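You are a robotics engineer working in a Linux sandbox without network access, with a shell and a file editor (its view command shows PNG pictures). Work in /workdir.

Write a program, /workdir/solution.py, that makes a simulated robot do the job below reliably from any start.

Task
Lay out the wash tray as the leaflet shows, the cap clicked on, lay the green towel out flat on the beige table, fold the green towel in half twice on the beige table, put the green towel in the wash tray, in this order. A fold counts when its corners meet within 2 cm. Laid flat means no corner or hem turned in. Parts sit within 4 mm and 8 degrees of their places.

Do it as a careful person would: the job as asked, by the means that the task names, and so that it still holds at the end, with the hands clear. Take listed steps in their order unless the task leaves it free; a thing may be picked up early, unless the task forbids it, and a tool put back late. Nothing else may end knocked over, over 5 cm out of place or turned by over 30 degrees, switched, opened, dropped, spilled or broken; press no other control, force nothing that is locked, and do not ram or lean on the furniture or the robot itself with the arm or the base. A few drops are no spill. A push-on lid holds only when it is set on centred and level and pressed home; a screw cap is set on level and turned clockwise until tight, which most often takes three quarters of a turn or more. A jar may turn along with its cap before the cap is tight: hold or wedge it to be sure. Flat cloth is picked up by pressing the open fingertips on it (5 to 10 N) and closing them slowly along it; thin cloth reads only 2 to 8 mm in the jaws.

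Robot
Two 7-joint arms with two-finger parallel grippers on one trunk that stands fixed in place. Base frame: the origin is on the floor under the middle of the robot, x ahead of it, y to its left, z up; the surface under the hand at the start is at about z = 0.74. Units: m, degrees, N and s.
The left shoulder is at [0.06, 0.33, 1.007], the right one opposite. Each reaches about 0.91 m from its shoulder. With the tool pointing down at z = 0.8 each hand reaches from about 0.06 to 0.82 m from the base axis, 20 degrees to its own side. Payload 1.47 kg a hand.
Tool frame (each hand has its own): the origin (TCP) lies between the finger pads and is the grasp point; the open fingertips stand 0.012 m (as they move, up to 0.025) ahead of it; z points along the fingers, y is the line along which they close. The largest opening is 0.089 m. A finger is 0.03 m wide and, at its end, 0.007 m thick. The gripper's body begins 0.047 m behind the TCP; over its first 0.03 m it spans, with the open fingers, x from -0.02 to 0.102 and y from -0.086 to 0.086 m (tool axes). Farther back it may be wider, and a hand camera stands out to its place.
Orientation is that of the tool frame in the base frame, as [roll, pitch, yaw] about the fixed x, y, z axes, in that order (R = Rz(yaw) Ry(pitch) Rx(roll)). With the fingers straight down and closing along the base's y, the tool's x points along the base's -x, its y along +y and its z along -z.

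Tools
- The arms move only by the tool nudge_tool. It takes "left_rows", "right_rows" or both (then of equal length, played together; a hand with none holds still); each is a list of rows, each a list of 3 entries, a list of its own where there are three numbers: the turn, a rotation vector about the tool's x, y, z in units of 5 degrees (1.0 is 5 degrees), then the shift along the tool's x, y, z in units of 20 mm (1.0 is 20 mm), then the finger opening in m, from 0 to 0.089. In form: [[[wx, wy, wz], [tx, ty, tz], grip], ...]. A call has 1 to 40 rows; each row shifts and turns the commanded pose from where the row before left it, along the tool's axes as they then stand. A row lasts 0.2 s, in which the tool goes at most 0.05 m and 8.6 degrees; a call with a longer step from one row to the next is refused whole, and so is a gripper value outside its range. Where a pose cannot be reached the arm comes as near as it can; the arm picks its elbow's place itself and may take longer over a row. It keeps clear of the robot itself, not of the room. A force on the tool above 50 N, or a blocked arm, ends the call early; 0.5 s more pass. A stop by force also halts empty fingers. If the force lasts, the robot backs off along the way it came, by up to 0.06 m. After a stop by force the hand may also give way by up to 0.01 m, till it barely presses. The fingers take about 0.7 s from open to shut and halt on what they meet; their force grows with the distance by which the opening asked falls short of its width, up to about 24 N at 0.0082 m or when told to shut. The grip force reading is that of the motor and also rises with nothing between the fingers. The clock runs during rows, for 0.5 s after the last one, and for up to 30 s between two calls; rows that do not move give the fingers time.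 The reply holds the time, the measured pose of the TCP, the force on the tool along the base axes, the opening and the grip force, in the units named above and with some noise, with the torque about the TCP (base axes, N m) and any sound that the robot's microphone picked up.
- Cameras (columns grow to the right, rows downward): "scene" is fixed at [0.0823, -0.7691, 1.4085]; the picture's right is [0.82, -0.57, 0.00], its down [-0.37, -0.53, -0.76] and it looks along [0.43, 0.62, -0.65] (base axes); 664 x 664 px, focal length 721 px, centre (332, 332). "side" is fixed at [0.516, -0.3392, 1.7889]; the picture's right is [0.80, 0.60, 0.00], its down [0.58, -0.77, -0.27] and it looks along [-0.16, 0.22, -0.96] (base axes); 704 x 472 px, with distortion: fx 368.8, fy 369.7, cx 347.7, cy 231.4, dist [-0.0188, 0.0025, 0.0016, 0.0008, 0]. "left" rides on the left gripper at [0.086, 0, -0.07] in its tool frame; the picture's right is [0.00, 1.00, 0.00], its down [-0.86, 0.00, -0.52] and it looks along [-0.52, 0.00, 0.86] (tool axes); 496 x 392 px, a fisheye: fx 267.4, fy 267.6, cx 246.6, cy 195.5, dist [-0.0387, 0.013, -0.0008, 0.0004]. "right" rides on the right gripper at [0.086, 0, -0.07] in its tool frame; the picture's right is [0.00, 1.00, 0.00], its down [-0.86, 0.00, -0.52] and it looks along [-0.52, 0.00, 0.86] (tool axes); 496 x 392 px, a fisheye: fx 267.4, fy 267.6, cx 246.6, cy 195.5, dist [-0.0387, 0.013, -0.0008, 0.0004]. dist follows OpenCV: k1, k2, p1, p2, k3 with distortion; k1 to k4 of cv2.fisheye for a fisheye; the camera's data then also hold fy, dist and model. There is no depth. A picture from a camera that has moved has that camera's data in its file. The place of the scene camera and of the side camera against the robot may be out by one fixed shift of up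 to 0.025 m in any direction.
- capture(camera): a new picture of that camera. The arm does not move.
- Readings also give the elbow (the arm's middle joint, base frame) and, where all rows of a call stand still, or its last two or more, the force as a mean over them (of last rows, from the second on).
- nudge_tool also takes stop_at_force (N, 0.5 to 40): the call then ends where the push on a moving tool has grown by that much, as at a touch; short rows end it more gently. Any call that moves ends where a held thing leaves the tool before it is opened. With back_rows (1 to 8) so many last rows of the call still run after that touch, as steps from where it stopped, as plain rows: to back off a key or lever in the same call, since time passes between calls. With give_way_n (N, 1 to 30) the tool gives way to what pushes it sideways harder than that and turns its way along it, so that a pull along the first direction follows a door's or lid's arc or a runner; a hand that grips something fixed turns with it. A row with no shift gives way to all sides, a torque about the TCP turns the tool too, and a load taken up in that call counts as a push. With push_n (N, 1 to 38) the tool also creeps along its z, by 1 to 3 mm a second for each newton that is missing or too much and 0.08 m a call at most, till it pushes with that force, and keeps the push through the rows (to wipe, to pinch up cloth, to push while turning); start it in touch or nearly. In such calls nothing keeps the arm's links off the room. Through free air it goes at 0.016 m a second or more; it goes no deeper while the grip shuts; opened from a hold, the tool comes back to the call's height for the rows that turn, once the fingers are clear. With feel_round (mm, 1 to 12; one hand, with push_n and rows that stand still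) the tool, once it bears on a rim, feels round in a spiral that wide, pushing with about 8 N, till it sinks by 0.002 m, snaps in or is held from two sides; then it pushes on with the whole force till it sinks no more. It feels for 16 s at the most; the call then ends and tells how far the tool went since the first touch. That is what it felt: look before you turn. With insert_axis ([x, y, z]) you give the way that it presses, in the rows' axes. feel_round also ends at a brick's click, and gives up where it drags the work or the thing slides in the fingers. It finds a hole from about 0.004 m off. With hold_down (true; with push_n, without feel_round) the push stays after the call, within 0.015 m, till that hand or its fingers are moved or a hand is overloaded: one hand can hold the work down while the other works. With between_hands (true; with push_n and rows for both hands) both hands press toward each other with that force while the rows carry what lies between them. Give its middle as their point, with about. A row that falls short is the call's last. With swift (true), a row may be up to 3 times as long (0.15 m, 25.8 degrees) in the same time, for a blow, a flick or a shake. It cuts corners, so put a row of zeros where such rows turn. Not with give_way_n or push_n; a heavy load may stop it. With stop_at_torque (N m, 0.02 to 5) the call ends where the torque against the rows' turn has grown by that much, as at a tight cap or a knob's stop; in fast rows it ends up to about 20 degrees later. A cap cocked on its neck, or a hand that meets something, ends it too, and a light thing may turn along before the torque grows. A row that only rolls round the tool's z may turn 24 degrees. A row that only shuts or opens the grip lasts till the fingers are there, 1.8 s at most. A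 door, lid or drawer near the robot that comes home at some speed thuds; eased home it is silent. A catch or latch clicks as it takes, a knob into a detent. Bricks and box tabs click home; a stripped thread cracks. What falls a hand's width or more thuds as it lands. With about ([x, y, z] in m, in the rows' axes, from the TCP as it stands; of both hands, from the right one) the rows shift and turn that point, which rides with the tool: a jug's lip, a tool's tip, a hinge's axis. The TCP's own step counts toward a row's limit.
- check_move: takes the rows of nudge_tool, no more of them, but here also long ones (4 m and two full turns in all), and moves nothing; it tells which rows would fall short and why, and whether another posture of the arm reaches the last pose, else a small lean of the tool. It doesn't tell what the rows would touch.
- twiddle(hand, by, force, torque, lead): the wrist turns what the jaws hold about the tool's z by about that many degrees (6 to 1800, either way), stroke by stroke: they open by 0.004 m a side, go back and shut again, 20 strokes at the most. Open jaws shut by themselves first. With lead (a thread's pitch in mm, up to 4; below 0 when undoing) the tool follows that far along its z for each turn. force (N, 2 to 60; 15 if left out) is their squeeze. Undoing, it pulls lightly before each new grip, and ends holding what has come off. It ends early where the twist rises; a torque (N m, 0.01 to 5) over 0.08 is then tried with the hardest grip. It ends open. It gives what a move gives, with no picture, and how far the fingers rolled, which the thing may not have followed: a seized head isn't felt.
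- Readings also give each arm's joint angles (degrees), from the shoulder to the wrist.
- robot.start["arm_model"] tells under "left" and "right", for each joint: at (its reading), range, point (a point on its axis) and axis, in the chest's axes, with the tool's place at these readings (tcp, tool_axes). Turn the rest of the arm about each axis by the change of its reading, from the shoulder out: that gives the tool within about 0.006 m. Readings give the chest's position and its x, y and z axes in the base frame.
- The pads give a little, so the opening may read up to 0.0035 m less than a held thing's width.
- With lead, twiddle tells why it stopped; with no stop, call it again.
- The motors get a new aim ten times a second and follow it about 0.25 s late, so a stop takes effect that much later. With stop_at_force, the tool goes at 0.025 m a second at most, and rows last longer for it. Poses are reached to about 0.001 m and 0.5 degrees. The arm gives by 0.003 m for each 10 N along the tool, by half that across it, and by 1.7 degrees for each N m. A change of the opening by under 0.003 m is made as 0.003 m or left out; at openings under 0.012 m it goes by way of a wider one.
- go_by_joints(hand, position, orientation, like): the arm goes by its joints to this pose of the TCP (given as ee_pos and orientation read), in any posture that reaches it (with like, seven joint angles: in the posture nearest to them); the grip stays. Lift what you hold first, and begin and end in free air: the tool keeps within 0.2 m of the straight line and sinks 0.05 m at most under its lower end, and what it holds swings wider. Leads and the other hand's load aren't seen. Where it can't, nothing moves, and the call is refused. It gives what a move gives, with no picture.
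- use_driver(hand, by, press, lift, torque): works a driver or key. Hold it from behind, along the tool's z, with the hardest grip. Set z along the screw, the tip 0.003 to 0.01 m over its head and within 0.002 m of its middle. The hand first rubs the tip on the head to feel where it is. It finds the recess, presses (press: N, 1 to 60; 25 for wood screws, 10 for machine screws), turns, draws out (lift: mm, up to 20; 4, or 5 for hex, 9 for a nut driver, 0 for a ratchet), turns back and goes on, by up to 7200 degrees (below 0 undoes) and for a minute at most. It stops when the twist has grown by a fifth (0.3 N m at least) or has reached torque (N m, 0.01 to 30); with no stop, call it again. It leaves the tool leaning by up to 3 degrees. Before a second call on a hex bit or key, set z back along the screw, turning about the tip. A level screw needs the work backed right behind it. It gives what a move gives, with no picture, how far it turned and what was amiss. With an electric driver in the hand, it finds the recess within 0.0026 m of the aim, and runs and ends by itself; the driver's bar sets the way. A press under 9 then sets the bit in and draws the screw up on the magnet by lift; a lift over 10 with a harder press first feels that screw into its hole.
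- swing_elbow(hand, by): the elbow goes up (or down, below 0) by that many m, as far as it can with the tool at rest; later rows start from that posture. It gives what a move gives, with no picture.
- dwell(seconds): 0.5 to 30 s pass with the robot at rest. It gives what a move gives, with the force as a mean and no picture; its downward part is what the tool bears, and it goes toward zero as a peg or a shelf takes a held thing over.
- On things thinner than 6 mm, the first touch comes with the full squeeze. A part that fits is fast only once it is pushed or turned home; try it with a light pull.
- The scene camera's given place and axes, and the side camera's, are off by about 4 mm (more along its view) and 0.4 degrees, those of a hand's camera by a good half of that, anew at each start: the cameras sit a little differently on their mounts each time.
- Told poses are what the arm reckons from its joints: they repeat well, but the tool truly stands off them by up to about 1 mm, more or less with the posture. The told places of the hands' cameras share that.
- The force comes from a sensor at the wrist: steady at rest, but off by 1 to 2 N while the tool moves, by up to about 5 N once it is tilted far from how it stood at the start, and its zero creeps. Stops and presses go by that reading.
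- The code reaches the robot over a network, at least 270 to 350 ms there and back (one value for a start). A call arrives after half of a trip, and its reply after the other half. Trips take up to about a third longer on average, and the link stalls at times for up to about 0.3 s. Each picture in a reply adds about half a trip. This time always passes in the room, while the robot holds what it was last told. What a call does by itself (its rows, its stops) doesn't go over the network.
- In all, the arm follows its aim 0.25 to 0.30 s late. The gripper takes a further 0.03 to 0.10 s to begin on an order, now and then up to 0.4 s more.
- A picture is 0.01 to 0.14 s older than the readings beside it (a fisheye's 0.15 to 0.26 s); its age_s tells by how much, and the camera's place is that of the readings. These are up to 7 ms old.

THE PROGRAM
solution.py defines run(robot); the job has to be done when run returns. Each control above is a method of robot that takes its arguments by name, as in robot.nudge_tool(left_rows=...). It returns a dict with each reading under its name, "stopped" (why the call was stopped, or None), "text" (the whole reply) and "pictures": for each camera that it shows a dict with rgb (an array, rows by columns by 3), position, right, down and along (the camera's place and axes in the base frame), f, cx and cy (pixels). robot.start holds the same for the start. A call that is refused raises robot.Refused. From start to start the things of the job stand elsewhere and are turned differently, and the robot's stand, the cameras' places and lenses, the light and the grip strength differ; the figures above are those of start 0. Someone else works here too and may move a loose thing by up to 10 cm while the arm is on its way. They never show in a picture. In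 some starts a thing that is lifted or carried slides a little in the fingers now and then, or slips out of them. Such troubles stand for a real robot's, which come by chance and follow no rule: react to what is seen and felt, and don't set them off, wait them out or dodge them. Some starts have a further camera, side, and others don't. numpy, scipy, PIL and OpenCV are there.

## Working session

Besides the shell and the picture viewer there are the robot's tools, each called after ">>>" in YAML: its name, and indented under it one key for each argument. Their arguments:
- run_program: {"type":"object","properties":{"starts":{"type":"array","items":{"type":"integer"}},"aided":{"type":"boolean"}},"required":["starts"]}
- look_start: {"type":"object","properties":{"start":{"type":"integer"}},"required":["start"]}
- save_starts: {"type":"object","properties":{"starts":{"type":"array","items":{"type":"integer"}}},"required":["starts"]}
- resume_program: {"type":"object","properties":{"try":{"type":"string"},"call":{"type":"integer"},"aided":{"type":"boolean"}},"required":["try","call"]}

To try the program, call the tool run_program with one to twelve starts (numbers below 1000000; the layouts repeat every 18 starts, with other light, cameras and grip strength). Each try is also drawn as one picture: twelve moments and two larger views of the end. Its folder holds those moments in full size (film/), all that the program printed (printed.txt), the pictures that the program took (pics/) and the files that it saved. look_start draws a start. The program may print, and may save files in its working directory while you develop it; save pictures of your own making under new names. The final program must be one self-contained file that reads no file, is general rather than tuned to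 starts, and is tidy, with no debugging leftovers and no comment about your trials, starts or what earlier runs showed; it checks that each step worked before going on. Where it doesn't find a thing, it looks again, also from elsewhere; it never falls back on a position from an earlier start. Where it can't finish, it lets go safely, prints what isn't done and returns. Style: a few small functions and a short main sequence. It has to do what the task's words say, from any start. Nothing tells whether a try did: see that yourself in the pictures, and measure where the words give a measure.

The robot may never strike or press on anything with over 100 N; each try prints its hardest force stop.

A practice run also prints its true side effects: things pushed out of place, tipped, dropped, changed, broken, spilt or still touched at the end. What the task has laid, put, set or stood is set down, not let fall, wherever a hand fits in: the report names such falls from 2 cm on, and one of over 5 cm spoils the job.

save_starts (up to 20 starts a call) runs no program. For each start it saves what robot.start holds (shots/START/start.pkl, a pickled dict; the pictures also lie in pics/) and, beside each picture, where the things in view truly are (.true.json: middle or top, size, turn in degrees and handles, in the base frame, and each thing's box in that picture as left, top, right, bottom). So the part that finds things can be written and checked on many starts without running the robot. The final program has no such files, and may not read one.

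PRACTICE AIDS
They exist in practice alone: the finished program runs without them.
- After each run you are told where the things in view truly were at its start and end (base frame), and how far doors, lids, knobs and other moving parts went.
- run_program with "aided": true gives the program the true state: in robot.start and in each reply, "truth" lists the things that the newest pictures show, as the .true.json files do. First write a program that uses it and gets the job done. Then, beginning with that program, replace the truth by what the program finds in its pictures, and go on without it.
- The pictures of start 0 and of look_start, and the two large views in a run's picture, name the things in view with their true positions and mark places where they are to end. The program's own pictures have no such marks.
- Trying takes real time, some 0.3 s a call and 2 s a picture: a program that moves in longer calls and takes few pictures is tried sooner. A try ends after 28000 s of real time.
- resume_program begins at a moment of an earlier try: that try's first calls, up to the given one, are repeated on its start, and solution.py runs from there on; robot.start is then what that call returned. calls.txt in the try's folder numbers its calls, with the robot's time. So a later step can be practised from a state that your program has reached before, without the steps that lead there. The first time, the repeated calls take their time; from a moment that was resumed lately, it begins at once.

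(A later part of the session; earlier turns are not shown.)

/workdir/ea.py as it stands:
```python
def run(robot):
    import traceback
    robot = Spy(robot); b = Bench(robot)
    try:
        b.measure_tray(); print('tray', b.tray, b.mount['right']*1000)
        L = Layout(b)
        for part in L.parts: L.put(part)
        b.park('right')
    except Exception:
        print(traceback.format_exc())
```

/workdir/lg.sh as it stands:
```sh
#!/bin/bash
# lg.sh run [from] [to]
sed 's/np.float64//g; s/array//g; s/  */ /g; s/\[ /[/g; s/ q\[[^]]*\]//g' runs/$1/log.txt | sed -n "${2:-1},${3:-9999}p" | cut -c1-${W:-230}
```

>>> run_program:
  starts: [0,2,3,4,12,17]
  aided: true

```text
start 0: the program ran to its end; ended at 354 s after 142 calls; force stops 0; side effects: none; picture: runs/013_start0/film.png
truly, at the start (base frame, m): white soap dish middle [0.528, -0.166, 0.749], turned -150.0 degrees; pink soap middle [0.727, 0.026, 0.753], turned -154.0 degrees; orange hand scrubber middle [0.603, -0.041, 0.755], turned -97.0 degrees; yellow lotion bottle middle [0.631, 0.252, 0.793], turned -22.0 degrees; white push cap middle [0.737, -0.072, 0.751], turned 62.0 degrees; green towel middle [0.339, 0.038, 0.766], its own corners [[0.343, 0.023, 0.743], [0.319, -0.077, 0.755], [0.277, 0.118, 0.743], [0.441, 0.013, 0.753]], 23% lying open; beige table top [0.547, 0.183, 0.74], turned 90.0 degrees; wash tray top [0.351, -0.39, 0.746], turned 90.0 degrees; pink fridge bottle middle [0.445, 0.26, 0.815], turned 90.0 degrees; pink fridge bottle middle [0.54, 0.26, 0.815], turned 90.0 degrees; steel brush cup middle [0.35, 0.25, 0.77], turned -90.0 degrees; pink fridge bottle middle [0.54, 0.35, 0.815], turned 90.0 degrees; small yellow funnel middle [0.445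, 0.35, 0.775], turned 90.0 degrees; short bottle brush middle [0.272, 0.295, 0.806], turned -90.0 degrees; small yellow funnel middle [0.35, 0.34, 0.775], turned 90.0 degrees; black funnel peg middle [0.295, 0.425, 0.795], turned -90.0 degrees
truly, at the end (base frame, m): white soap dish middle [0.501, -0.305, 0.769], turned -90.0 degrees; pink soap middle [0.727, 0.026, 0.753], turned -154.0 degrees; orange hand scrubber middle [0.5, -0.398, 0.773], turned -90.0 degrees; yellow lotion bottle middle [0.631, 0.252, 0.793], turned -22.0 degrees; white push cap middle [0.737, -0.072, 0.751], turned 62.0 degrees; green towel middle [0.388, 0.027, 0.747], its own corners [[0.431, 0.044, 0.748], [0.291, -0.162, 0.744], [0.5, -0.025, 0.744], [0.5, 0.22, 0.743]], 66% lying open; beige table top [0.547, 0.183, 0.74], turned 90.0 degrees; wash tray top [0.351, -0.39, 0.746], turned 90.0 degrees; pink fridge bottle middle [0.445, 0.26, 0.815], turned 90.0 degrees; black funnel peg middle [0.295, 0.425, 0.795], turned -90.0 degrees; pink fridge bottle middle [0.54, 0.35, 0.815], turned 90.0 degrees; black funnel peg middle [0.295, 0.48, 0.795], turned -90.0 degrees; small yellow funnel middle [0.35, 0.34, 0.775], turned 90.0 degrees; short bottle brush middle [0.272, 0.295, 0.806], turned -90.0 degrees; white bottle peg middle [0.295, 0.54, 0.803], turned -90.0 degrees; small yellow funnel middle [0.445, 0.35, 0.775], turned 90.0 degrees

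start 2: the program ran to its end; ended at 144 s after 57 calls; force stops 0; side effects: dr bottle was pushed out of place; picture: runs/013_start2/film.png
truly, at the start (base frame, m): white soap dish middle [0.517, -0.094, 0.749], turned 129.0 degrees; pink soap middle [0.63, -0.05, 0.753], turned -67.0 degrees; orange hand scrubber middle [0.719, 0.065, 0.755], turned -66.0 degrees; yellow lotion bottle middle [0.665, 0.193, 0.793], turned -108.0 degrees; white push cap middle [0.628, -0.159, 0.751], turned -112.0 degrees; green towel middle [0.395, 0.036, 0.763], its own corners [[0.404, 0.023, 0.743], [0.356, -0.074, 0.751], [0.348, 0.12, 0.743], [0.509, -0.004, 0.744]], 24% lying open; beige table top [0.547, 0.183, 0.74], turned 90.0 degrees; wash tray top [0.351, -0.39, 0.746], turned 90.0 degrees; pink fridge bottle middle [0.445, 0.26, 0.815], turned 90.0 degrees; pink fridge bottle middle [0.54, 0.26, 0.815], turned 90.0 degrees; steel brush cup middle [0.35, 0.25, 0.77], turned -90.0 degrees; pink fridge bottle middle [0.54, 0.35, 0.815], turned 90.0 degrees; small yellow funnel middle [0.445, 0.35, 0.775], turned 90.0 degrees; short bottle brush middle [0.272, 0.295, 0.806], turned -90.0 degrees; small yellow funnel middle [0.35, 0.34, 0.775], turned 90.0 degrees; wash tray middle [0.395, -0.39, 0.754], turned -90.0 degrees
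truly, at the end (base frame, m): white soap dish middle [0.5, -0.305, 0.769], turned 90.0 degrees; pink soap middle [0.63, -0.05, 0.753], turned -67.0 degrees; orange hand scrubber middle [0.719, 0.065, 0.755], turned -66.0 degrees; yellow lotion bottle middle [0.665, 0.193, 0.793], turned -108.0 degrees; white push cap middle [0.628, -0.159, 0.751], turned -112.0 degrees; green towel middle [0.39, -0.173, 0.757], its own corners [[0.405, -0.183, 0.748], [0.558, -0.207, 0.755], [0.223, -0.216, 0.752], [0.422, -0.103, 0.743]], 35% lying open; beige table top [0.547, 0.183, 0.74], turned 90.0 degrees; wash tray top [0.351, -0.39, 0.746], turned 90.0 degrees; pink fridge bottle middle [0.445, 0.26, 0.815], turned 90.0 degrees; black funnel peg middle [0.295, 0.425, 0.795], turned -90.0 degrees; pink fridge bottle middle [0.54, 0.35, 0.815], turned 90.0 degrees; black funnel peg middle [0.295, 0.48, 0.795], turned -90.0 degrees; small yellow funnel middle [0.35, 0.34, 0.775], turned 90.0 degrees; short bottle brush middle [0.272, 0.295, 0.806], turned -90.0 degrees; white bottle peg middle [0.295, 0.54, 0.803], turned -90.0 degrees; small yellow funnel middle [0.445, 0.35, 0.775], turned 90.0 degrees

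start 3: the program ran to its end; ended at 368 s after 139 calls; force stops 0; side effects: dr bottle was pushed out of place; picture: runs/013_start3/film.png
truly, at the start (base frame, m): white soap dish middle [0.62, -0.194, 0.749], turned -97.0 degrees; pink soap middle [0.65, -0.037, 0.753], turned 96.0 degrees; orange hand scrubber middle [0.65, 0.084, 0.755], turned 80.0 degrees; yellow lotion bottle middle [0.758, 0.059, 0.793], turned 175.0 degrees; white push cap middle [0.547, -0.138, 0.751], turned -34.0 degrees; green towel middle [0.368, 0.038, 0.763], its own corners [[0.359, 0.021, 0.743], [0.316, -0.07, 0.749], [0.361, 0.155, 0.746], [0.468, -0.001, 0.743]], 25% lying open; beige table top [0.547, 0.183, 0.74], turned 90.0 degrees; wash tray top [0.351, -0.39, 0.746], turned 90.0 degrees; pink fridge bottle middle [0.445, 0.26, 0.815], turned 90.0 degrees; pink fridge bottle middle [0.54, 0.26, 0.815], turned 90.0 degrees; pink fridge bottle middle [0.54, 0.35, 0.815], turned 90.0 degrees; steel brush cup middle [0.35, 0.25, 0.77], turned -90.0 degrees; small yellow funnel middle [0.445, 0.35, 0.775], turned 90.0 degrees; small yellow funnel middle [0.35, 0.34, 0.775], turned 90.0 degrees; short bottle brush middle [0.272, 0.295, 0.806], turned -90.0 degrees; wash tray middle [0.395, -0.39, 0.754], turned -90.0 degrees
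truly, at the end (base frame, m): white soap dish middle [0.62, -0.194, 0.749], turned -97.0 degrees; pink soap middle [0.65, -0.037, 0.753], turned 96.0 degrees; orange hand scrubber middle [0.65, 0.084, 0.755], turned 80.0 degrees; yellow lotion bottle middle [0.758, 0.059, 0.793], turned 175.0 degrees; white push cap middle [0.479, -0.49, 0.759], turned 1.0 degrees; green towel middle [0.402, -0.259, 0.773], its own corners [[0.274, -0.204, 0.743], [0.461, -0.274, 0.817], [0.371, -0.211, 0.743], [0.486, -0.364, 0.771]], 25% lying open; beige table top [0.547, 0.183, 0.74], turned 90.0 degrees; wash tray top [0.325, -0.403, 0.746], turned 91.0 degrees; pink fridge bottle middle [0.445, 0.26, 0.815], turned 90.0 degrees; black funnel peg middle [0.295, 0.425, 0.795], turned -90.0 degrees; pink fridge bottle middle [0.54, 0.35, 0.815], turned 90.0 degrees; black funnel peg middle [0.295, 0.48, 0.795], turned -90.0 degrees; small yellow funnel middle [0.35, 0.34, 0.775], turned 90.0 degrees; short bottle brush middle [0.272, 0.295, 0.806], turned -90.0 degrees; white bottle peg middle [0.295, 0.54, 0.803], turned -90.0 degrees; small yellow funnel middle [0.445, 0.35, 0.775], turned 90.0 degrees

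start 4: the program ran to its end; ended at 167 s after 71 calls; force stops 0; side effects: none; picture: runs/013_start4/film.png
truly, at the start (base frame, m): white soap dish middle [0.57, -0.219, 0.749], turned 161.0 degrees; pink soap middle [0.862, -0.022, 0.753], turned -93.0 degrees; orange hand scrubber middle [0.654, 0.01, 0.755], turned -104.0 degrees; yellow lotion bottle middle [0.757, 0.058, 0.793], turned 47.0 degrees; white push cap middle [0.711, -0.078, 0.751], turned -62.0 degrees; green towel middle [0.445, -0.024, 0.761], its own corners [[0.448, -0.047, 0.743], [0.383, -0.134, 0.751], [0.428, 0.036, 0.743], [0.564, -0.083, 0.749]], 27% lying open; beige table top [0.647, 0.133, 0.74], turned 90.0 degrees; wash tray top [0.451, -0.44, 0.746], turned 90.0 degrees; wash tray middle [0.495, -0.44, 0.754], turned -90.0 degrees; pink fridge bottle middle [0.545, 0.21, 0.815], turned 90.0 degrees; short bottle brush middle [0.372, 0.245, 0.806], turned -90.0 degrees; steel brush cup middle [0.45, 0.2, 0.77], turned -90.0 degrees; small yellow funnel middle [0.45, 0.29, 0.775], turned 90.0 degrees; pink fridge bottle middle [0.64, 0.21, 0.815], turned 90.0 degrees; black funnel peg middle [0.395, 0.375, 0.795], turned -90.0 degrees; small yellow funnel middle [0.545, 0.3, 0.775], turned 90.0 degrees
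truly, at the end (base frame, m): white soap dish middle [0.601, -0.355, 0.769], turned -90.0 degrees; pink soap middle [0.862, -0.022, 0.753], turned -93.0 degrees; orange hand scrubber middle [0.722, 0.046, 0.755], turned -112.0 degrees; yellow lotion bottle middle [0.781, 0.072, 0.793], turned 74.0 degrees; white push cap middle [0.631, -0.023, 0.751], turned -67.0 degrees; green towel middle [0.476, -0.224, 0.754], its own corners [[0.505, -0.293, 0.748], [0.651, -0.265, 0.762], [0.311, -0.3, 0.743], [0.459, -0.155, 0.743]], 38% lying open; beige table top [0.647, 0.133, 0.74], turned 90.0 degrees; wash tray top [0.452, -0.441, 0.746], turned 90.0 degrees; black funnel peg middle [0.395, 0.375, 0.795], turned -90.0 degrees; black funnel peg middle [0.395, 0.43, 0.795], turned -90.0 degrees; white bottle peg middle [0.395, 0.49, 0.803], turned -90.0 degrees; white bottle peg middle [0.395, 0.555, 0.803], turned -90.0 degrees; short bottle brush middle [0.372, 0.245, 0.806], turned -90.0 degrees; peg strip middle [0.395, 0.5, 0.75], turned -90.0 degrees; small yellow funnel middle [0.45, 0.29, 0.775], turned 90.0 degrees; pink fridge bottle middle [0.545, 0.21, 0.815], turned 90.0 degrees

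start 12: the program ran to its end; ended at 483 s after 181 calls; force stops 0; side effects: none; picture: runs/013_start12/film.png
truly, at the start (base frame, m): white soap dish middle [0.538, 0.004, 0.749], turned -165.0 degrees; pink soap middle [0.68, 0.043, 0.753], turned -38.0 degrees; orange hand scrubber middle [0.556, 0.261, 0.755], turned 130.0 degrees; yellow lotion bottle middle [0.675, 0.171, 0.793], turned 89.0 degrees; white push cap middle [0.758, 0.261, 0.751], turned 71.0 degrees; green towel middle [0.426, 0.104, 0.764], its own corners [[0.425, 0.089, 0.743], [0.364, 0.004, 0.754], [0.385, 0.215, 0.743], [0.53, 0.055, 0.747]], 25% lying open; beige table top [0.597, 0.283, 0.74], turned 90.0 degrees; wash tray top [0.401, -0.29, 0.746], turned 90.0 degrees; pink fridge bottle middle [0.495, 0.36, 0.815], turned 90.0 degrees; pink fridge bottle middle [0.59, 0.36, 0.815], turned 90.0 degrees; steel brush cup middle [0.4, 0.35, 0.77], turned -90.0 degrees; pink fridge bottle middle [0.59, 0.45, 0.815], turned 90.0 degrees; short bottle brush middle [0.322, 0.395, 0.806], turned -90.0 degrees; small yellow funnel middle [0.4, 0.44, 0.775], turned 90.0 degrees; small yellow funnel middle [0.495, 0.45, 0.775], turned 90.0 degrees; wash tray middle [0.445, -0.29, 0.754], turned -90.0 degrees
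truly, at the end (base frame, m): white soap dish middle [0.567, -0.204, 0.769], turned -90.0 degrees; pink soap middle [0.68, 0.043, 0.753], turned -38.0 degrees; orange hand scrubber middle [0.706, 0.429, 0.755], turned 130.0 degrees; yellow lotion bottle middle [0.693, 0.155, 0.793], turned 63.0 degrees; white push cap middle [0.758, 0.261, 0.751], turned 71.0 degrees; green towel middle [0.388, -0.266, 0.767], its own corners [[0.368, -0.326, 0.749], [0.291, -0.213, 0.743], [0.291, -0.303, 0.756], [0.518, -0.277, 0.749]], 29% lying open; beige table top [0.597, 0.283, 0.74], turned 90.0 degrees; wash tray top [0.418, -0.289, 0.746], turned 90.0 degrees; wash tray middle [0.463, -0.289, 0.754], turned -90.0 degrees; pink fridge bottle middle [0.495, 0.36, 0.815], turned 90.0 degrees; wash tray leaflet middle [0.758, -0.235, 0.873], turned -93.0 degrees; short bottle brush middle [0.322, 0.395, 0.806], turned -90.0 degrees; steel brush cup middle [0.4, 0.35, 0.77], turned -90.0 degrees; small yellow funnel middle [0.4, 0.44, 0.775], turned 90.0 degrees; black funnel peg middle [0.345, 0.525, 0.795], turned -90.0 degrees; pink fridge bottle middle [0.59, 0.36, 0.815], turned 90.0 degrees

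start 17: the program ran to its end; ended at 418 s after 174 calls; force stops 0; side effects: dr bottle was pushed out of place; picture: runs/013_start17/film.png
truly, at the start (base frame, m): white soap dish middle [0.477, -0.015, 0.749], turned 143.0 degrees; pink soap middle [0.659, 0.322, 0.753], turned 48.0 degrees; orange hand scrubber middle [0.592, 0.107, 0.755], turned -120.0 degrees; yellow lotion bottle middle [0.744, 0.092, 0.793], turned -112.0 degrees; white push cap middle [0.56, 0.208, 0.751], turned -164.0 degrees; green towel middle [0.33, 0.128, 0.762], its own corners [[0.323, 0.107, 0.743], [0.254, 0.036, 0.751], [0.342, 0.224, 0.743], [0.435, 0.051, 0.744]], 26% lying open; beige table top [0.547, 0.282, 0.74], turned 90.0 degrees; wash tray top [0.351, -0.29, 0.746], turned 90.0 degrees; pink fridge bottle middle [0.54, 0.36, 0.815], turned 90.0 degrees; pink fridge bottle middle [0.54, 0.45, 0.815], turned 90.0 degrees; pink fridge bottle middle [0.445, 0.36, 0.815], turned 90.0 degrees; small yellow funnel middle [0.445, 0.45, 0.775], turned 90.0 degrees; wash tray middle [0.395, -0.29, 0.754], turned -90.0 degrees; steel brush cup middle [0.35, 0.35, 0.77], turned -90.0 degrees; small yellow funnel middle [0.35, 0.44, 0.775], turned 90.0 degrees; wash tray leaflet middle [0.749, -0.245, 0.873], turned -90.0 degrees
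truly, at the end (base frame, m): white soap dish middle [0.507, -0.172, 0.773], turned -90.0 degrees; pink soap middle [0.659, 0.322, 0.753], turned 48.0 degrees; orange hand scrubber middle [0.505, -0.261, 0.773], turned -89.0 degrees; yellow lotion bottle middle [0.744, 0.092, 0.793], turned -112.0 degrees; white push cap middle [0.652, 0.43, 0.751], turned -164.0 degrees; green towel middle [0.369, -0.187, 0.759], its own corners [[0.512, -0.102, 0.743], [0.301, -0.104, 0.743], [0.321, -0.325, 0.749], [0.437, -0.389, 0.75]], 61% lying open; beige table top [0.547, 0.282, 0.74], turned 90.0 degrees; wash tray top [0.357, -0.252, 0.746], turned 90.0 degrees; pink fridge bottle middle [0.445, 0.36, 0.815], turned 90.0 degrees; wash tray middle [0.401, -0.252, 0.754], turned -90.0 degrees; pink fridge bottle middle [0.487, 0.411, 0.796], turned 74.0 degrees; pink fridge bottle middle [0.54, 0.45, 0.815], turned 90.0 degrees; short bottle brush middle [0.272, 0.395, 0.806], turned -90.0 degrees; steel brush cup middle [0.35, 0.35, 0.77], turned -90.0 degrees; small yellow funnel middle [0.35, 0.44, 0.775], turned 90.0 degrees; black funnel peg middle [0.295, 0.525, 0.795], turned -90.0 degrees
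```

```bash
cd /workdir; for s in 0 2 3 17 4 12; do echo == $s; W=250 ./lg.sh 013_start$s | grep -v "^ #\|TRUE\|^tension\|^lay\|^tray" ; ./lg.sh 013_start$s | grep "REFUSED\|reach\|left the tool\|heard\|hardest" | cut -c1-200 | head -5; done
```

```text
== 0
0 ('L', 0.025, 0.025, 0, 'A')
RESULT heap [[-52, 413], [-76, 313], [-118, 508], [46, 403]] z [3. 15. 3. 13.] d01,12,23,30,02,13 [103, 199, 194, 99, 115, 151] 0.815 0.23
span 0.3636024477365355
RESULT laid [[11, 230], [153, 171], [80, 336], [135, 522]] z [3. 11. 14. 3.] d01,12,23,30,02,13 [153, 180, 194, 317, 126, 351] 0.786 0.38
span 0.16851756584997302
RESULT laid [[104, 280], [-138, 307], [-110, 484], [115, 497]] z [3. 3. 11. 4.] d01,12,23,30,02,13 [243, 179, 225, 217, 295, 316] 0.778 0.48
span 0.1534409332609783
RESULT laid [[145, 314], [-106, 288], [67, 444], [184, 433]] z [3. 3. 3. 3.] d01,12,23,30,02,13 [252, 232, 117, 125, 151, 324] 0.782 0.48
span 0.24570596248361576
PINCHED [[36, 433], [-104, 228], [126, 353], [105, 610]]
HELD [[36, 433], [-104, 228], [126, 353], [105, 610]] {'right': ([-85., 291.]), 'left': ([69., 422.])}
RESULT fold1 [[36, 434], [-104, 228], [105, 365], [105, 610]] z [8. 4. 4. 3.] d01,12,23,30,02,13 [249, 249, 245, 189, 97, 435] 0.771 0.66
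Traceback (most recent call last):
 File "solution.py", line 690, in run
 s = T((L[:, 0].min() + L[:, 0].max()) / 2, np.sort(P[:, 1])[2:].mean()); g = T((R[:, 0].min() + R[:, 0].max()) / 2, np.sort(P[:, 1])[:2].mean())
 ~~~~~~~~~~~^^
ValueError: zero-size to reduction operation minimum which has no identity

 #129 330.5 (8.0) nudge l [0.5627, 0.0348, 0.9861] F[0.1, -0.5, 0.3] g41.7/0 left hand out of reach, approached as far as the arm can: row 1 (row 1: the arm would meet the other arm; short by 0.021 m 
 #130 332.1 (8.3) nudge {'stop_at_force': 3} l [0.5624, 0.0348, 0.986] F[0.1, -0.4, 0.3] g32.8/0 left hand out of reach, approached as far as the arm can: row 1 (row 1: the arm would meet the other ar
 #131 333.2 (5.1) nudge {'push_n': 7} l [0.5624, 0.035, 0.9848] F[0.2, -0.5, 0.3] g32.8/0 left hand out of reach, approached as far as the arm can: row 1 (row 1: the arm would meet the robot's body; s
 #132 335.1 (8.5) nudge {'push_n': 7} l [0.5622, 0.0353, 0.9837] F[0.6, -0.7, 0.6] g27.7/0 left hand out of reach, approached as far as the arm can: row 1 (row 1: the arm would meet the robot's body; 
 #133 336.7 (7.6) nudge l [0.5615, 0.0358, 0.9839] F[0.2, -0.5, 0.3] g0.0/19 r [0.5339, -0.0497, 0.768] F[0.6, -0.1, 5.0] g0.0/16 left hand out of reach, approached as far as the arm can: row 1 (row 1
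== 2
2 ('L', 0.018, 0.025, 35, 'mid')
RESULT heap [[8, 413], [-40, 316], [-47, 510], [113, 385]] z [3. 11. 3. 4.] d01,12,23,30,02,13 [108, 194, 203, 108, 112, 168] 0.816 0.24
span 0.47072554636433317
RESULT laid [[9, 207], [162, 182], [-173, 174], [26, 287]] z [8. 15. 12. 3.] d01,12,23,30,02,13 [155, 335, 229, 81, 185, 171] 0.792 0.35
Traceback (most recent call last):
 File "solution.py", line 682, in run
 lay(b, tree, [(C[i, :2], outward(sil, C[i])) for i in (1, 2)], -1, 0.385)
 ~~~^^^^^^^^^^^^^^^^^^^^^^^^^^^^^^^^^^^^^^^^^^^^^^^^^^^^^^^^^^^^^^^^^^^^^^
 File "solution.py", line 612, in lay
 best = dict(zip(('left', 'right'), min(itertools.product(options['left'], options['right']), key=lambda o: total(*o))))
 ~~~^^^^^^^^^^^^^^^^^^^^^^^^^^^^^^^^^^^^^^^^^^^^^^^^^^^^^^^^^^^^^^^^^^^^^^^^^^^^^^^
ValueError: min() iterable argument is empty

 #46 104.8 (7.1) nudge l [0.4973, 0.0124, 0.8418] F[0.1, -0.1, -0.1] g0.0/12 r [0.3602, -0.0538, 0.8449] F[-0.2, 0.0, 0.2] g8.4/9 STOP stopped in row 3 (left hand): the held thing left the tool; the c
 #51 129.1 (26.6) nudge l [0.531, 0.1623, 0.7686] F[0.1, -0.1, 0.2] g0.0/12 r [0.5321, -0.2075, 0.7707] F[-1.3, -0.5, 3.5] g8.1/7 heard: thud
== 3
3 ('L', 0.021, 0, 55, 'A')
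RESULT heap [[-36, 411], [-79, 320], [-34, 545], [73, 389]] z [3. 9. 6. 3.] d01,12,23,30,02,13 [100, 229, 189, 111, 134, 167] 0.805 0.25
span 0.39830322619833247
RESULT laid [[-3, 219], [136, 148], [-40, 443], [137, 574]] z [3. 3. 8. 14.] d01,12,23,30,02,13 [156, 343, 220, 381, 227, 426] 0.779 0.5
span 0.46960133091804585
RESULT laid [[12, 421], [25, 453], [-92, 581], [153, 512]] z [3. 9. 24. 22.] d01,12,23,30,02,13 [35, 174, 254, 168, 191, 141] 0.797 0.31
span 0.46577998024818545
RESULT laid [[-94, 156], [-95, 167], [7, 248], [168, 260]] z [29. 12. 3. 3.] d01,12,23,30,02,13 [20, 130, 161, 283, 139, 279] 0.796 0.28
 REFUSED go_by_joints it found no way there; nothing moved
span 0.47050180658526697
PINCHED [[-113, 190], [62, 120], [-21, 190], [87, 32]]
HELD [[-120, 172], [61, 122], [-27, 185], [87, 32]] {'right': ([-75., 163.]), 'left': ([-2., 229.])}
RESULT fold1 [[-121, 186], [66, 116], [-24, 179], [91, 26]] z [3. 77. 3. 31.] d01,12,23,30,02,13 [212, 132, 193, 267, 97, 104] 0.818 0.25
Traceback (most recent call last):
 File "solution.py", line 690, in run
 s = T((L[:, 0].min() + L[:, 0].max()) / 2, np.sort(P[:, 1])[2:].mean()); g = T((R[:, 0].min() + R[:, 0].max()) / 2, np.sort(P[:, 1])[:2].mean())
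 ~~~~~~~~~~~^^
ValueError: zero-size to reduction operation minimum which has no identity

 #50 114.5 (26.1) nudge l [0.5306, 0.1634, 0.7695] F[-0.6, -0.2, 3.6] g3.2/28 r [0.5313, -0.2084, 0.7718] F[-2.1, -0.1, 6.9] g7.7/27 heard: thud
 #67 162.4 (6.7) nudge l [0.3797, 0.0536, 0.8637] F[0.1, 0.1, -0.2] g3.8/27 r [0.5285, -0.221, 0.8657] F[-0.1, 0.0, -0.5] g0.0/19 STOP stopped in row 4 (right hand): the held thing left the tool; the 
 #89 237.8 (6.1) nudge l [0.3277, 0.1807, 0.8582] F[0.3, 0.2, 0.4] g0.0/15 r [0.446, 0.0715, 0.8604] F[-0.2, 0.1, -0.5] g8.0/10 STOP stopped in row 4 (left hand): the held thing left the tool; the com
 REFUSED go_by_joints it found no way there; nothing moved
== 17
17 ('L', 0.014, 0.018, 0, 'open')
RESULT heap [[-71, 398], [-140, 328], [-52, 515], [41, 342]] z [3. 11. 3. 4.] d01,12,23,30,02,13 [99, 207, 196, 125, 118, 181] 0.814 0.26
span 0.40590587578895676
RESULT laid [[0, 228], [147, 168], [-74, 433], [143, 554]] z [3. 10. 7. 3.] d01,12,23,30,02,13 [158, 345, 248, 355, 218, 386] 0.789 0.51
span 0.3223100836151423
RESULT laid [[-26, 156], [-105, 197], [-106, 534], [164, 496]] z [3. 12. 7. 3.] d01,12,23,30,02,13 [89, 337, 272, 389, 386, 401] 0.791 0.66
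span 0.3247069293994201
RESULT laid [[55, 186], [-112, 201], [-99, 542], [169, 540]] z [3. 3. 7. 3.] d01,12,23,30,02,13 [167, 341, 268, 371, 388, 439] 0.771 0.83
span 0.32141438984588105
PINCHED [[82, 161], [-89, 194], [-96, 543], [172, 542]]
HELD [[64, 162], [-89, 194], [-96, 543], [180, 536]] {'right': ([-101., 216.]), 'left': ([-94., 525.])}
RESULT fold1 [[106, 155], [-89, 194], [-96, 543], [179, 536]] z [3. 3. 7. 3.] d01,12,23,30,02,13 [198, 349, 275, 387, 437, 433] 0.779 0.86
PINCHED [[107, 155], [-85, 193], [-82, 549], [169, 543]]
HELD [[108, 149], [-90, 180], [-22, 295], [138, 217]] {'right': ([22., 185.])}
RESULT fold2 [[108, 149], [-88, 179], [-17, 306], [154, 182]] z [3. 4. 45. 12.] d01,12,23,30,02,13 [198, 151, 213, 57, 205, 242] 0.79 0.39
RESULT tray [[117, 189], [-94, 187], [-74, -34], [42, -98]] z [3. 3. 9. 10.] d01,12,23,30,02,13 [211, 221, 132, 296, 293, 315] 0.792 0.61
 #140 341.5 (8.0) nudge l [0.5291, 0.2349, 0.8039] F[0.7, -0.4, -0.8] g0.0/11 r [0.4339, -0.086, 0.7926] F[-0.5, 0.2, -0.3] g8.9/28 STOP stopped in row 4 (left hand): the held thing left the tool; the
== 4
4 ('S', 0.018, 0.02, 0, 'mid')
RESULT heap [[-48, 393], [-113, 306], [-67, 476], [68, 357]] z [3. 11. 3. 9.] d01,12,23,30,02,13 [108, 176, 180, 121, 85, 188] 0.803 0.27
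span 0.4689012049462018
RESULT laid [[9, 147], [155, 175], [-185, 140], [-37, 285]] z [8. 22. 3. 3.] d01,12,23,30,02,13 [149, 342, 207, 145, 194, 222] 0.789 0.38
Traceback (most recent call last):
 File "solution.py", line 682, in run
 lay(b, tree, [(C[i, :2], outward(sil, C[i])) for i in (1, 2)], -1, 0.385)
 ~~~^^^^^^^^^^^^^^^^^^^^^^^^^^^^^^^^^^^^^^^^^^^^^^^^^^^^^^^^^^^^^^^^^^^^^^
 File "solution.py", line 612, in lay
 best = dict(zip(('left', 'right'), min(itertools.product(options['left'], options['right']), key=lambda o: total(*o))))
 ~~~^^^^^^^^^^^^^^^^^^^^^^^^^^^^^^^^^^^^^^^^^^^^^^^^^^^^^^^^^^^^^^^^^^^^^^^^^^^^^^^
ValueError: min() iterable argument is empty

 #38 76.2 (3.7) nudge l [0.7241, 0.0459, 0.8152] F[-0.3, 0.5, -0.2] g32.0/24 left hand out of reach, approached as far as the arm can: row 5 (row 5: the arm is stretched; short by 0.036 m and 0.0 degr
 #49 105.8 (2.1) nudge r [0.555, -0.0753, 1.0789] F[-0.1, 0.2, 0.2] g88.7/0 right hand out of reach, approached as far as the arm can: row 1 (row 1: the arm is stretched; short by 0.012 m and 0.0 degr
 #61 137.4 (13.5) nudge l [0.4238, -0.0022, 1.0225] F[-0.2, 0.3, 0.4] g0.0/21 r [0.3749, -0.1523, 1.0252] F[-0.1, 0.7, -0.2] g7.1/11 STOP stopped in row 11 (left hand): the held thing left the tool; t
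 #70 166.8 (2.5) nudge r [0.5554, -0.0749, 1.0791] F[0.1, 0.5, 0.1] g88.7/0 right hand out of reach, approached as far as the arm can: row 1 (row 1: the arm is stretched; short by 0.012 m and 0.0 degr
== 12
12 ('S', 0.022, 0.03, 25, 'A')
RESULT heap [[-21, 380], [-82, 295], [-61, 506], [84, 346]] z [3. 14. 3. 7.] d01,12,23,30,02,13 [105, 212, 215, 110, 132, 173] 0.813 0.25
span 0.4678558324954387
RESULT laid [[6, 183], [141, 184], [-161, 142], [5, 219]] z [20. 15. 3. 3.] d01,12,23,30,02,13 [135, 305, 182, 39, 172, 140] 0.793 0.29
span 0.28420494365862115
RESULT laid [[49, 507], [-211, 412], [-160, 211], [69, 236]] z [8. 12. 3. 3.] d01,12,23,30,02,13 [276, 207, 230, 271, 362, 330] 0.765 0.75
span 0.21310610033502092
RESULT laid [[68, 420], [-153, 490], [-156, 244], [66, 245]] z [8. 15. 3. 3.] d01,12,23,30,02,13 [231, 246, 222, 175, 284, 328] 0.779 0.66
span 0.26970982555331574
 REFUSED go_by_joints it found no way there; nothing moved
PINCHED [[65, 411], [-145, 496], [-161, 219], [105, 208]]
HELD [[59, 270], [-142, 408], [-166, 216], [106, 198]] {'right': ([-139., 257.]), 'left': ([51., 258.])}
RESULT fold1 [[59, 278], [-142, 409], [-164, 213], [108, 206]] z [8. 12. 3. 3.] d01,12,23,30,02,13 [239, 197, 272, 87, 232, 322] 0.787 0.57
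PINCHED [[56, 276], [-142, 409], [-161, 211], [114, 210]]
HELD [[-4, 313], [-142, 409], [-161, 211], [115, 213]] {'right': ([-135., 425.]), 'left': ([-102., 460.])}
 REFUSED go_by_joints it found no way there; nothing moved
 REFUSED go_by_joints it found no way there; nothing moved
 REFUSED go_by_joints it found no way there; nothing moved
RESULT fold2 [[-43, 285], [-142, 408], [-161, 211], [115, 211]] z [21. 12. 3. 3.] d01,12,23,30,02,13 [158, 198, 276, 175, 140, 323] 0.789 0.56
RESULT tray [[-77, -35], [-154, 78], [-154, -12], [73, 14]] z [9. 3. 16. 9.] d01,12,23,30,02,13 [136, 90, 228, 157, 80, 235] 0.798 0.29
 #43 90.3 (1.7) nudge r [0.4848, 0.0508, 1.0791] F[-0.8, 0.0, 0.2] g79.3/0 right hand out of reach, approached as far as the arm can: row 1 (row 1: the arm is stretched; short by 0.011 m and 0.0 degre
 #55 125.0 (8.6) nudge l [0.5152, 0.0743, 0.8503] F[0.1, -0.4, 0.6] g0.0/23 r [0.3725, 0.025, 0.8529] F[-0.2, -0.2, 0.2] g8.3/28 STOP stopped in row 3 (left hand): the held thing left the tool; the co
 #65 167.2 (2.8) nudge r [0.4841, 0.0504, 1.0801] F[-0.8, -0.4, -0.1] g66.3/0 right hand out of reach, approached as far as the arm can: row 1 (row 1: the arm is stretched; short by 0.013 m and 0.0 de
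 #86 230.8 (1.2) nudge r [0.485, 0.0511, 1.0783] F[-0.8, 0.4, -0.5] g66.8/0 right hand out of reach, approached as far as the arm can: row 1 (row 1: the arm is stretched; short by 0.012 m and 0.0 degr
 #107 289.5 (1.5) nudge r [0.4844, 0.0509, 1.0789] F[-0.9, -0.3, 0.1] g66.3/0 right hand out of reach, approached as far as the arm can: row 1 (row 1: the arm is stretched; short by 0.012 m and 0.0 de
```

```bash
cd /workdir; ls; ls src; wc -l src/*.py tw.py eb.py ea.py; ls tries 2>/dev/null | tail -30
```

```text
__pycache__
base.py
bases.py
build.sh
e1.py
e2.py
e3.py
ea.py
eb.py
fake.py
keys.py
lg.sh
lib.py
m.py
mkbases.py
mont.py
o1.py
o2.py
pics
runs
shots
solution.py
src
start0
summ.py
summ2.py
t1.py
t2.py
t3.py
t4.py
tw.py
v
cam.py
dev.py
head.py
motion.py
parts.py
room.py
shapes.py
  191 src/cam.py
   38 src/dev.py
   22 src/head.py
  159 src/motion.py
  256 src/parts.py
  126 src/room.py
    8 src/shapes.py
  118 tw.py
   55 eb.py
   10 ea.py
  983 total
```

```bash
cd /workdir; cat src/head.py src/motion.py
```

```text
"""Lays out the wash tray, then spreads the towel, folds it twice and puts it in the tray."""
import itertools

import cv2
import numpy as np
from scipy import ndimage, optimize
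from scipy.spatial import cKDTree
from scipy.spatial.transform import Rotation

TABLE = 0.74
DECK = 0.028
BAY = 0.006
OPEN = 0.089
SIDE = {"left": 1, "right": -1}
OTHER = {"left": "right", "right": "left"}
UP = np.array([0.0, 0.0, 1.0])


class Failed(Exception):
    """A step could not be done."""


# ---------------------------------------------------------------- geometry

def turn(axis, degrees):
    return Rotation.from_rotvec(np.radians(degrees) * np.asarray(axis, float)).as_matrix()


def heading(degrees):
    return np.array([np.cos(np.radians(degrees)), np.sin(np.radians(degrees))])


def bearing(vector):
    return np.degrees(np.arctan2(vector[1], vector[0]))


def wrap(degrees, period=360.0):
    return (degrees + period / 2) % period - period / 2


def unit(vector):
    return vector / max(np.linalg.norm(vector), 1e-9)


def at(xy, height):
    """The point that lies so high over the table."""
    return np.array([xy[0], xy[1], TABLE + height])


def down(yaw, lean=0.0, toward=None):
    """Tool axes with the camera looking along yaw and the fingers down, or leaning toward a bearing."""
    way = heading(yaw if toward is None else toward)
    return turn([way[1], -way[0], 0], lean) @ turn(UP, yaw) @ np.diag([-1.0, 1.0, -1.0])


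def fingertip(gap):
    """How far the fingertips stand ahead of the TCP at this opening."""
    return np.sqrt(0.055 ** 2 - (0.0355 - (OPEN - gap) / 2) ** 2) - 0.030


# ---------------------------------------------------------------- arms

class Kinematics:
    """One arm's geometry, for choosing poses and postures that it can take."""

    def __init__(self, start, hand):
        model, chest = start["arm_model"][hand], np.array(start["chest position"])
        self.side, self.zero, self.limits = SIDE[hand], np.array(model["at"]), np.array(model["range"])
        self.points, self.axes = np.array(model["point"]) + chest, np.array(model["axis"])
        self.tcp, self.tool = np.array(model["tcp"]) + chest, np.array(model["tool_axes"]).T
        self.shoulder = self.points[0]

    def forward(self, joints):
        turns = Rotation.from_rotvec(self.axes * np.radians(joints - self.zero)[:, None]).as_matrix()
        rot, shift, points, axes = np.eye(3), np.zeros(3), [], []
        for point, axis, step in zip(self.points, self.axes, turns):
            points.append(rot @ point + shift)
            axes.append(rot @ axis)
            rot, shift = rot @ step, shift + rot @ (point - step @ point)
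        return rot @ self.tcp + shift, rot @ self.tool, np.array(points), np.array(axes)

    def solve(self, place, axes, margin=10.0):
        """Joint angles with the elbow straight up, or None where a joint would come near its end."""
        swing = -self.side * bearing(place - 0.25 * axes[:, 2] - self.shoulder)
        roll = wrap(swing - 180 + self.side * bearing([axes[1, 1], -axes[0, 1]]))
        joints, free = np.array([swing, 15, 0, 95, 0, 70, roll]), [0, 1, 3, 4, 5, 6]
        for _ in range(30):
            tcp, tool, points, hinges = self.forward(joints)
            error = np.r_[place - tcp, 0.2 * Rotation.from_matrix(axes @ tool.T).as_rotvec()]
            if np.linalg.norm(error) < 5e-4:
                joints[6] = wrap(joints[6])
                fits = np.all(np.abs(joints - self.limits.mean(1)) < np.ptp(self.limits, axis=1) / 2 - margin)
                return joints if fits and joints[3] > 30 else None
            jacobian = np.c_[np.cross(hinges, tcp - points), 0.2 * hinges][free].T
            step = np.linalg.solve(jacobian.T @ jacobian + 1e-4 * np.eye(6), jacobian.T @ error)
            joints[free] += np.degrees(step) / max(1.0, np.abs(step).max() / 0.5)
        return None


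class Arms:
    """Moves the hands through waypoints in the base frame and keeps the newest readings."""

    def __init__(self, robot):
        self.robot, self.now = robot, robot.start
        self.model = {hand: Kinematics(robot.start, hand) for hand in SIDE}
        self.grip = {hand: OPEN for hand in SIDE}

    def place(self, hand):
        return np.array(self.now[hand + "_ee_pos"])

    def axes(self, hand):
        return Rotation.from_euler("xyz", self.now[hand + "_orientation"], degrees=True).as_matrix()

    def joints(self, hand):
        return np.array(self.now[hand + "_joint angles"])

    def gap(self, hand):
        return self.now[hand + "_finger_gap"]

    def force(self, hand):
        return np.array(self.now.get(hand + "_mean force", self.now[hand + "_force"]))

    def follow(self, waypoints, speed=0.2, least=1, **options):
        """Runs waypoints {hand: (place, axes, grip)}, None meaning unchanged; True if nothing stopped them."""
        state = {hand: (self.place(hand), self.axes(hand), self.grip[hand]) for point in waypoints for hand in point}
        rows = {hand: [] for hand in state}
        for point in waypoints:
            goal = {hand: tuple(old if new is None else new for old, new in zip(was, point.get(hand, was)))
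                    for hand, was in state.items()}
            spin = {hand: Rotation.from_matrix(state[hand][1].T @ goal[hand][1]).as_rotvec(degrees=True) for hand in state}
            count = int(np.ceil(max(max(np.linalg.norm(goal[hand][0] - state[hand][0]) / (0.2 * speed),
                                        np.linalg.norm(spin[hand]) / 8.4, least) for hand in state)))
            for hand, (place, axes, grip) in state.items():
                for k in range(count):
                    along = axes @ Rotation.from_rotvec(spin[hand] * k / count, degrees=True).as_matrix()
                    shift = along.T @ (goal[hand][0] - place) / count
                    opening = np.clip(grip + (goal[hand][2] - grip) * (k + 1) / count, 0, OPEN)
                    rows[hand].append([(spin[hand] / count / 5).tolist(), (shift / 0.02).tolist(), float(opening)])
            state = goal
        for first in range(0, max(map(len, rows.values())), 40):
            chunk = {hand: rows[hand][first:first + 40] for hand in rows}
            self.now = self.robot.nudge_tool(**{hand + "_rows": chunk[hand] for hand in chunk}, **options)
            self.grip.update({hand: chunk[hand][-1][2] for hand in chunk})
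            if self.now["stopped"] or "out of reach" in self.now["text"]:
                return False
        return True

    def move(self, hand, place=None, axes=None, grip=None, **options):
        return self.follow([{hand: (place, axes, grip)}], **options)

    def reaches(self, hand, poses):
        return all(self.model[hand].solve(*pose) is not None for pose in poses)

    def route(self, hand, start, places, axes):
        """Poses through the places while the tool turns from start to axes the way its wrist allows."""
        model = self.model[hand]
        first, last = model.solve(*start, margin=0.0), model.solve(places[-1], axes, margin=0.0)
        corners = np.array([start[0], *places])
        run = np.r_[0, np.cumsum(np.linalg.norm(np.diff(corners, axis=0), axis=1) + 1e-6)]
        whole = Rotation.from_matrix(axes @ start[1].T).as_rotvec(degrees=True)
        if first is not None and last is not None:
            roll = SIDE[hand] * (last[6] - last[0] - first[6] + first[0])
            if abs(roll - whole[2]) > 180:
                whole *= 1 - 360 / np.linalg.norm(whole)
        shares = np.unique(np.r_[np.linspace(0, 1, 13), run / run[-1]].round(3))[1:]
        return [(np.array([np.interp(share * run[-1], run, c) for c in corners.T]),
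                 Rotation.from_rotvec(whole * share, degrees=True).as_matrix() @ start[1]) for share in shares]

    def swing(self, hand, place, axes):
        """Goes to a pose in free air by the joints, ending with the elbow up."""
        joints = self.model[hand].solve(place, axes, margin=3.0)
        if joints is None:
            return False
        try:
            self.now = self.robot.go_by_joints(hand=hand, position=place.tolist(), like=joints.tolist(),
                                               orientation=Rotation.from_matrix(axes).as_euler("xyz", degrees=True).tolist())
        except self.robot.Refused:
            return False
        return not self.now["stopped"]
```

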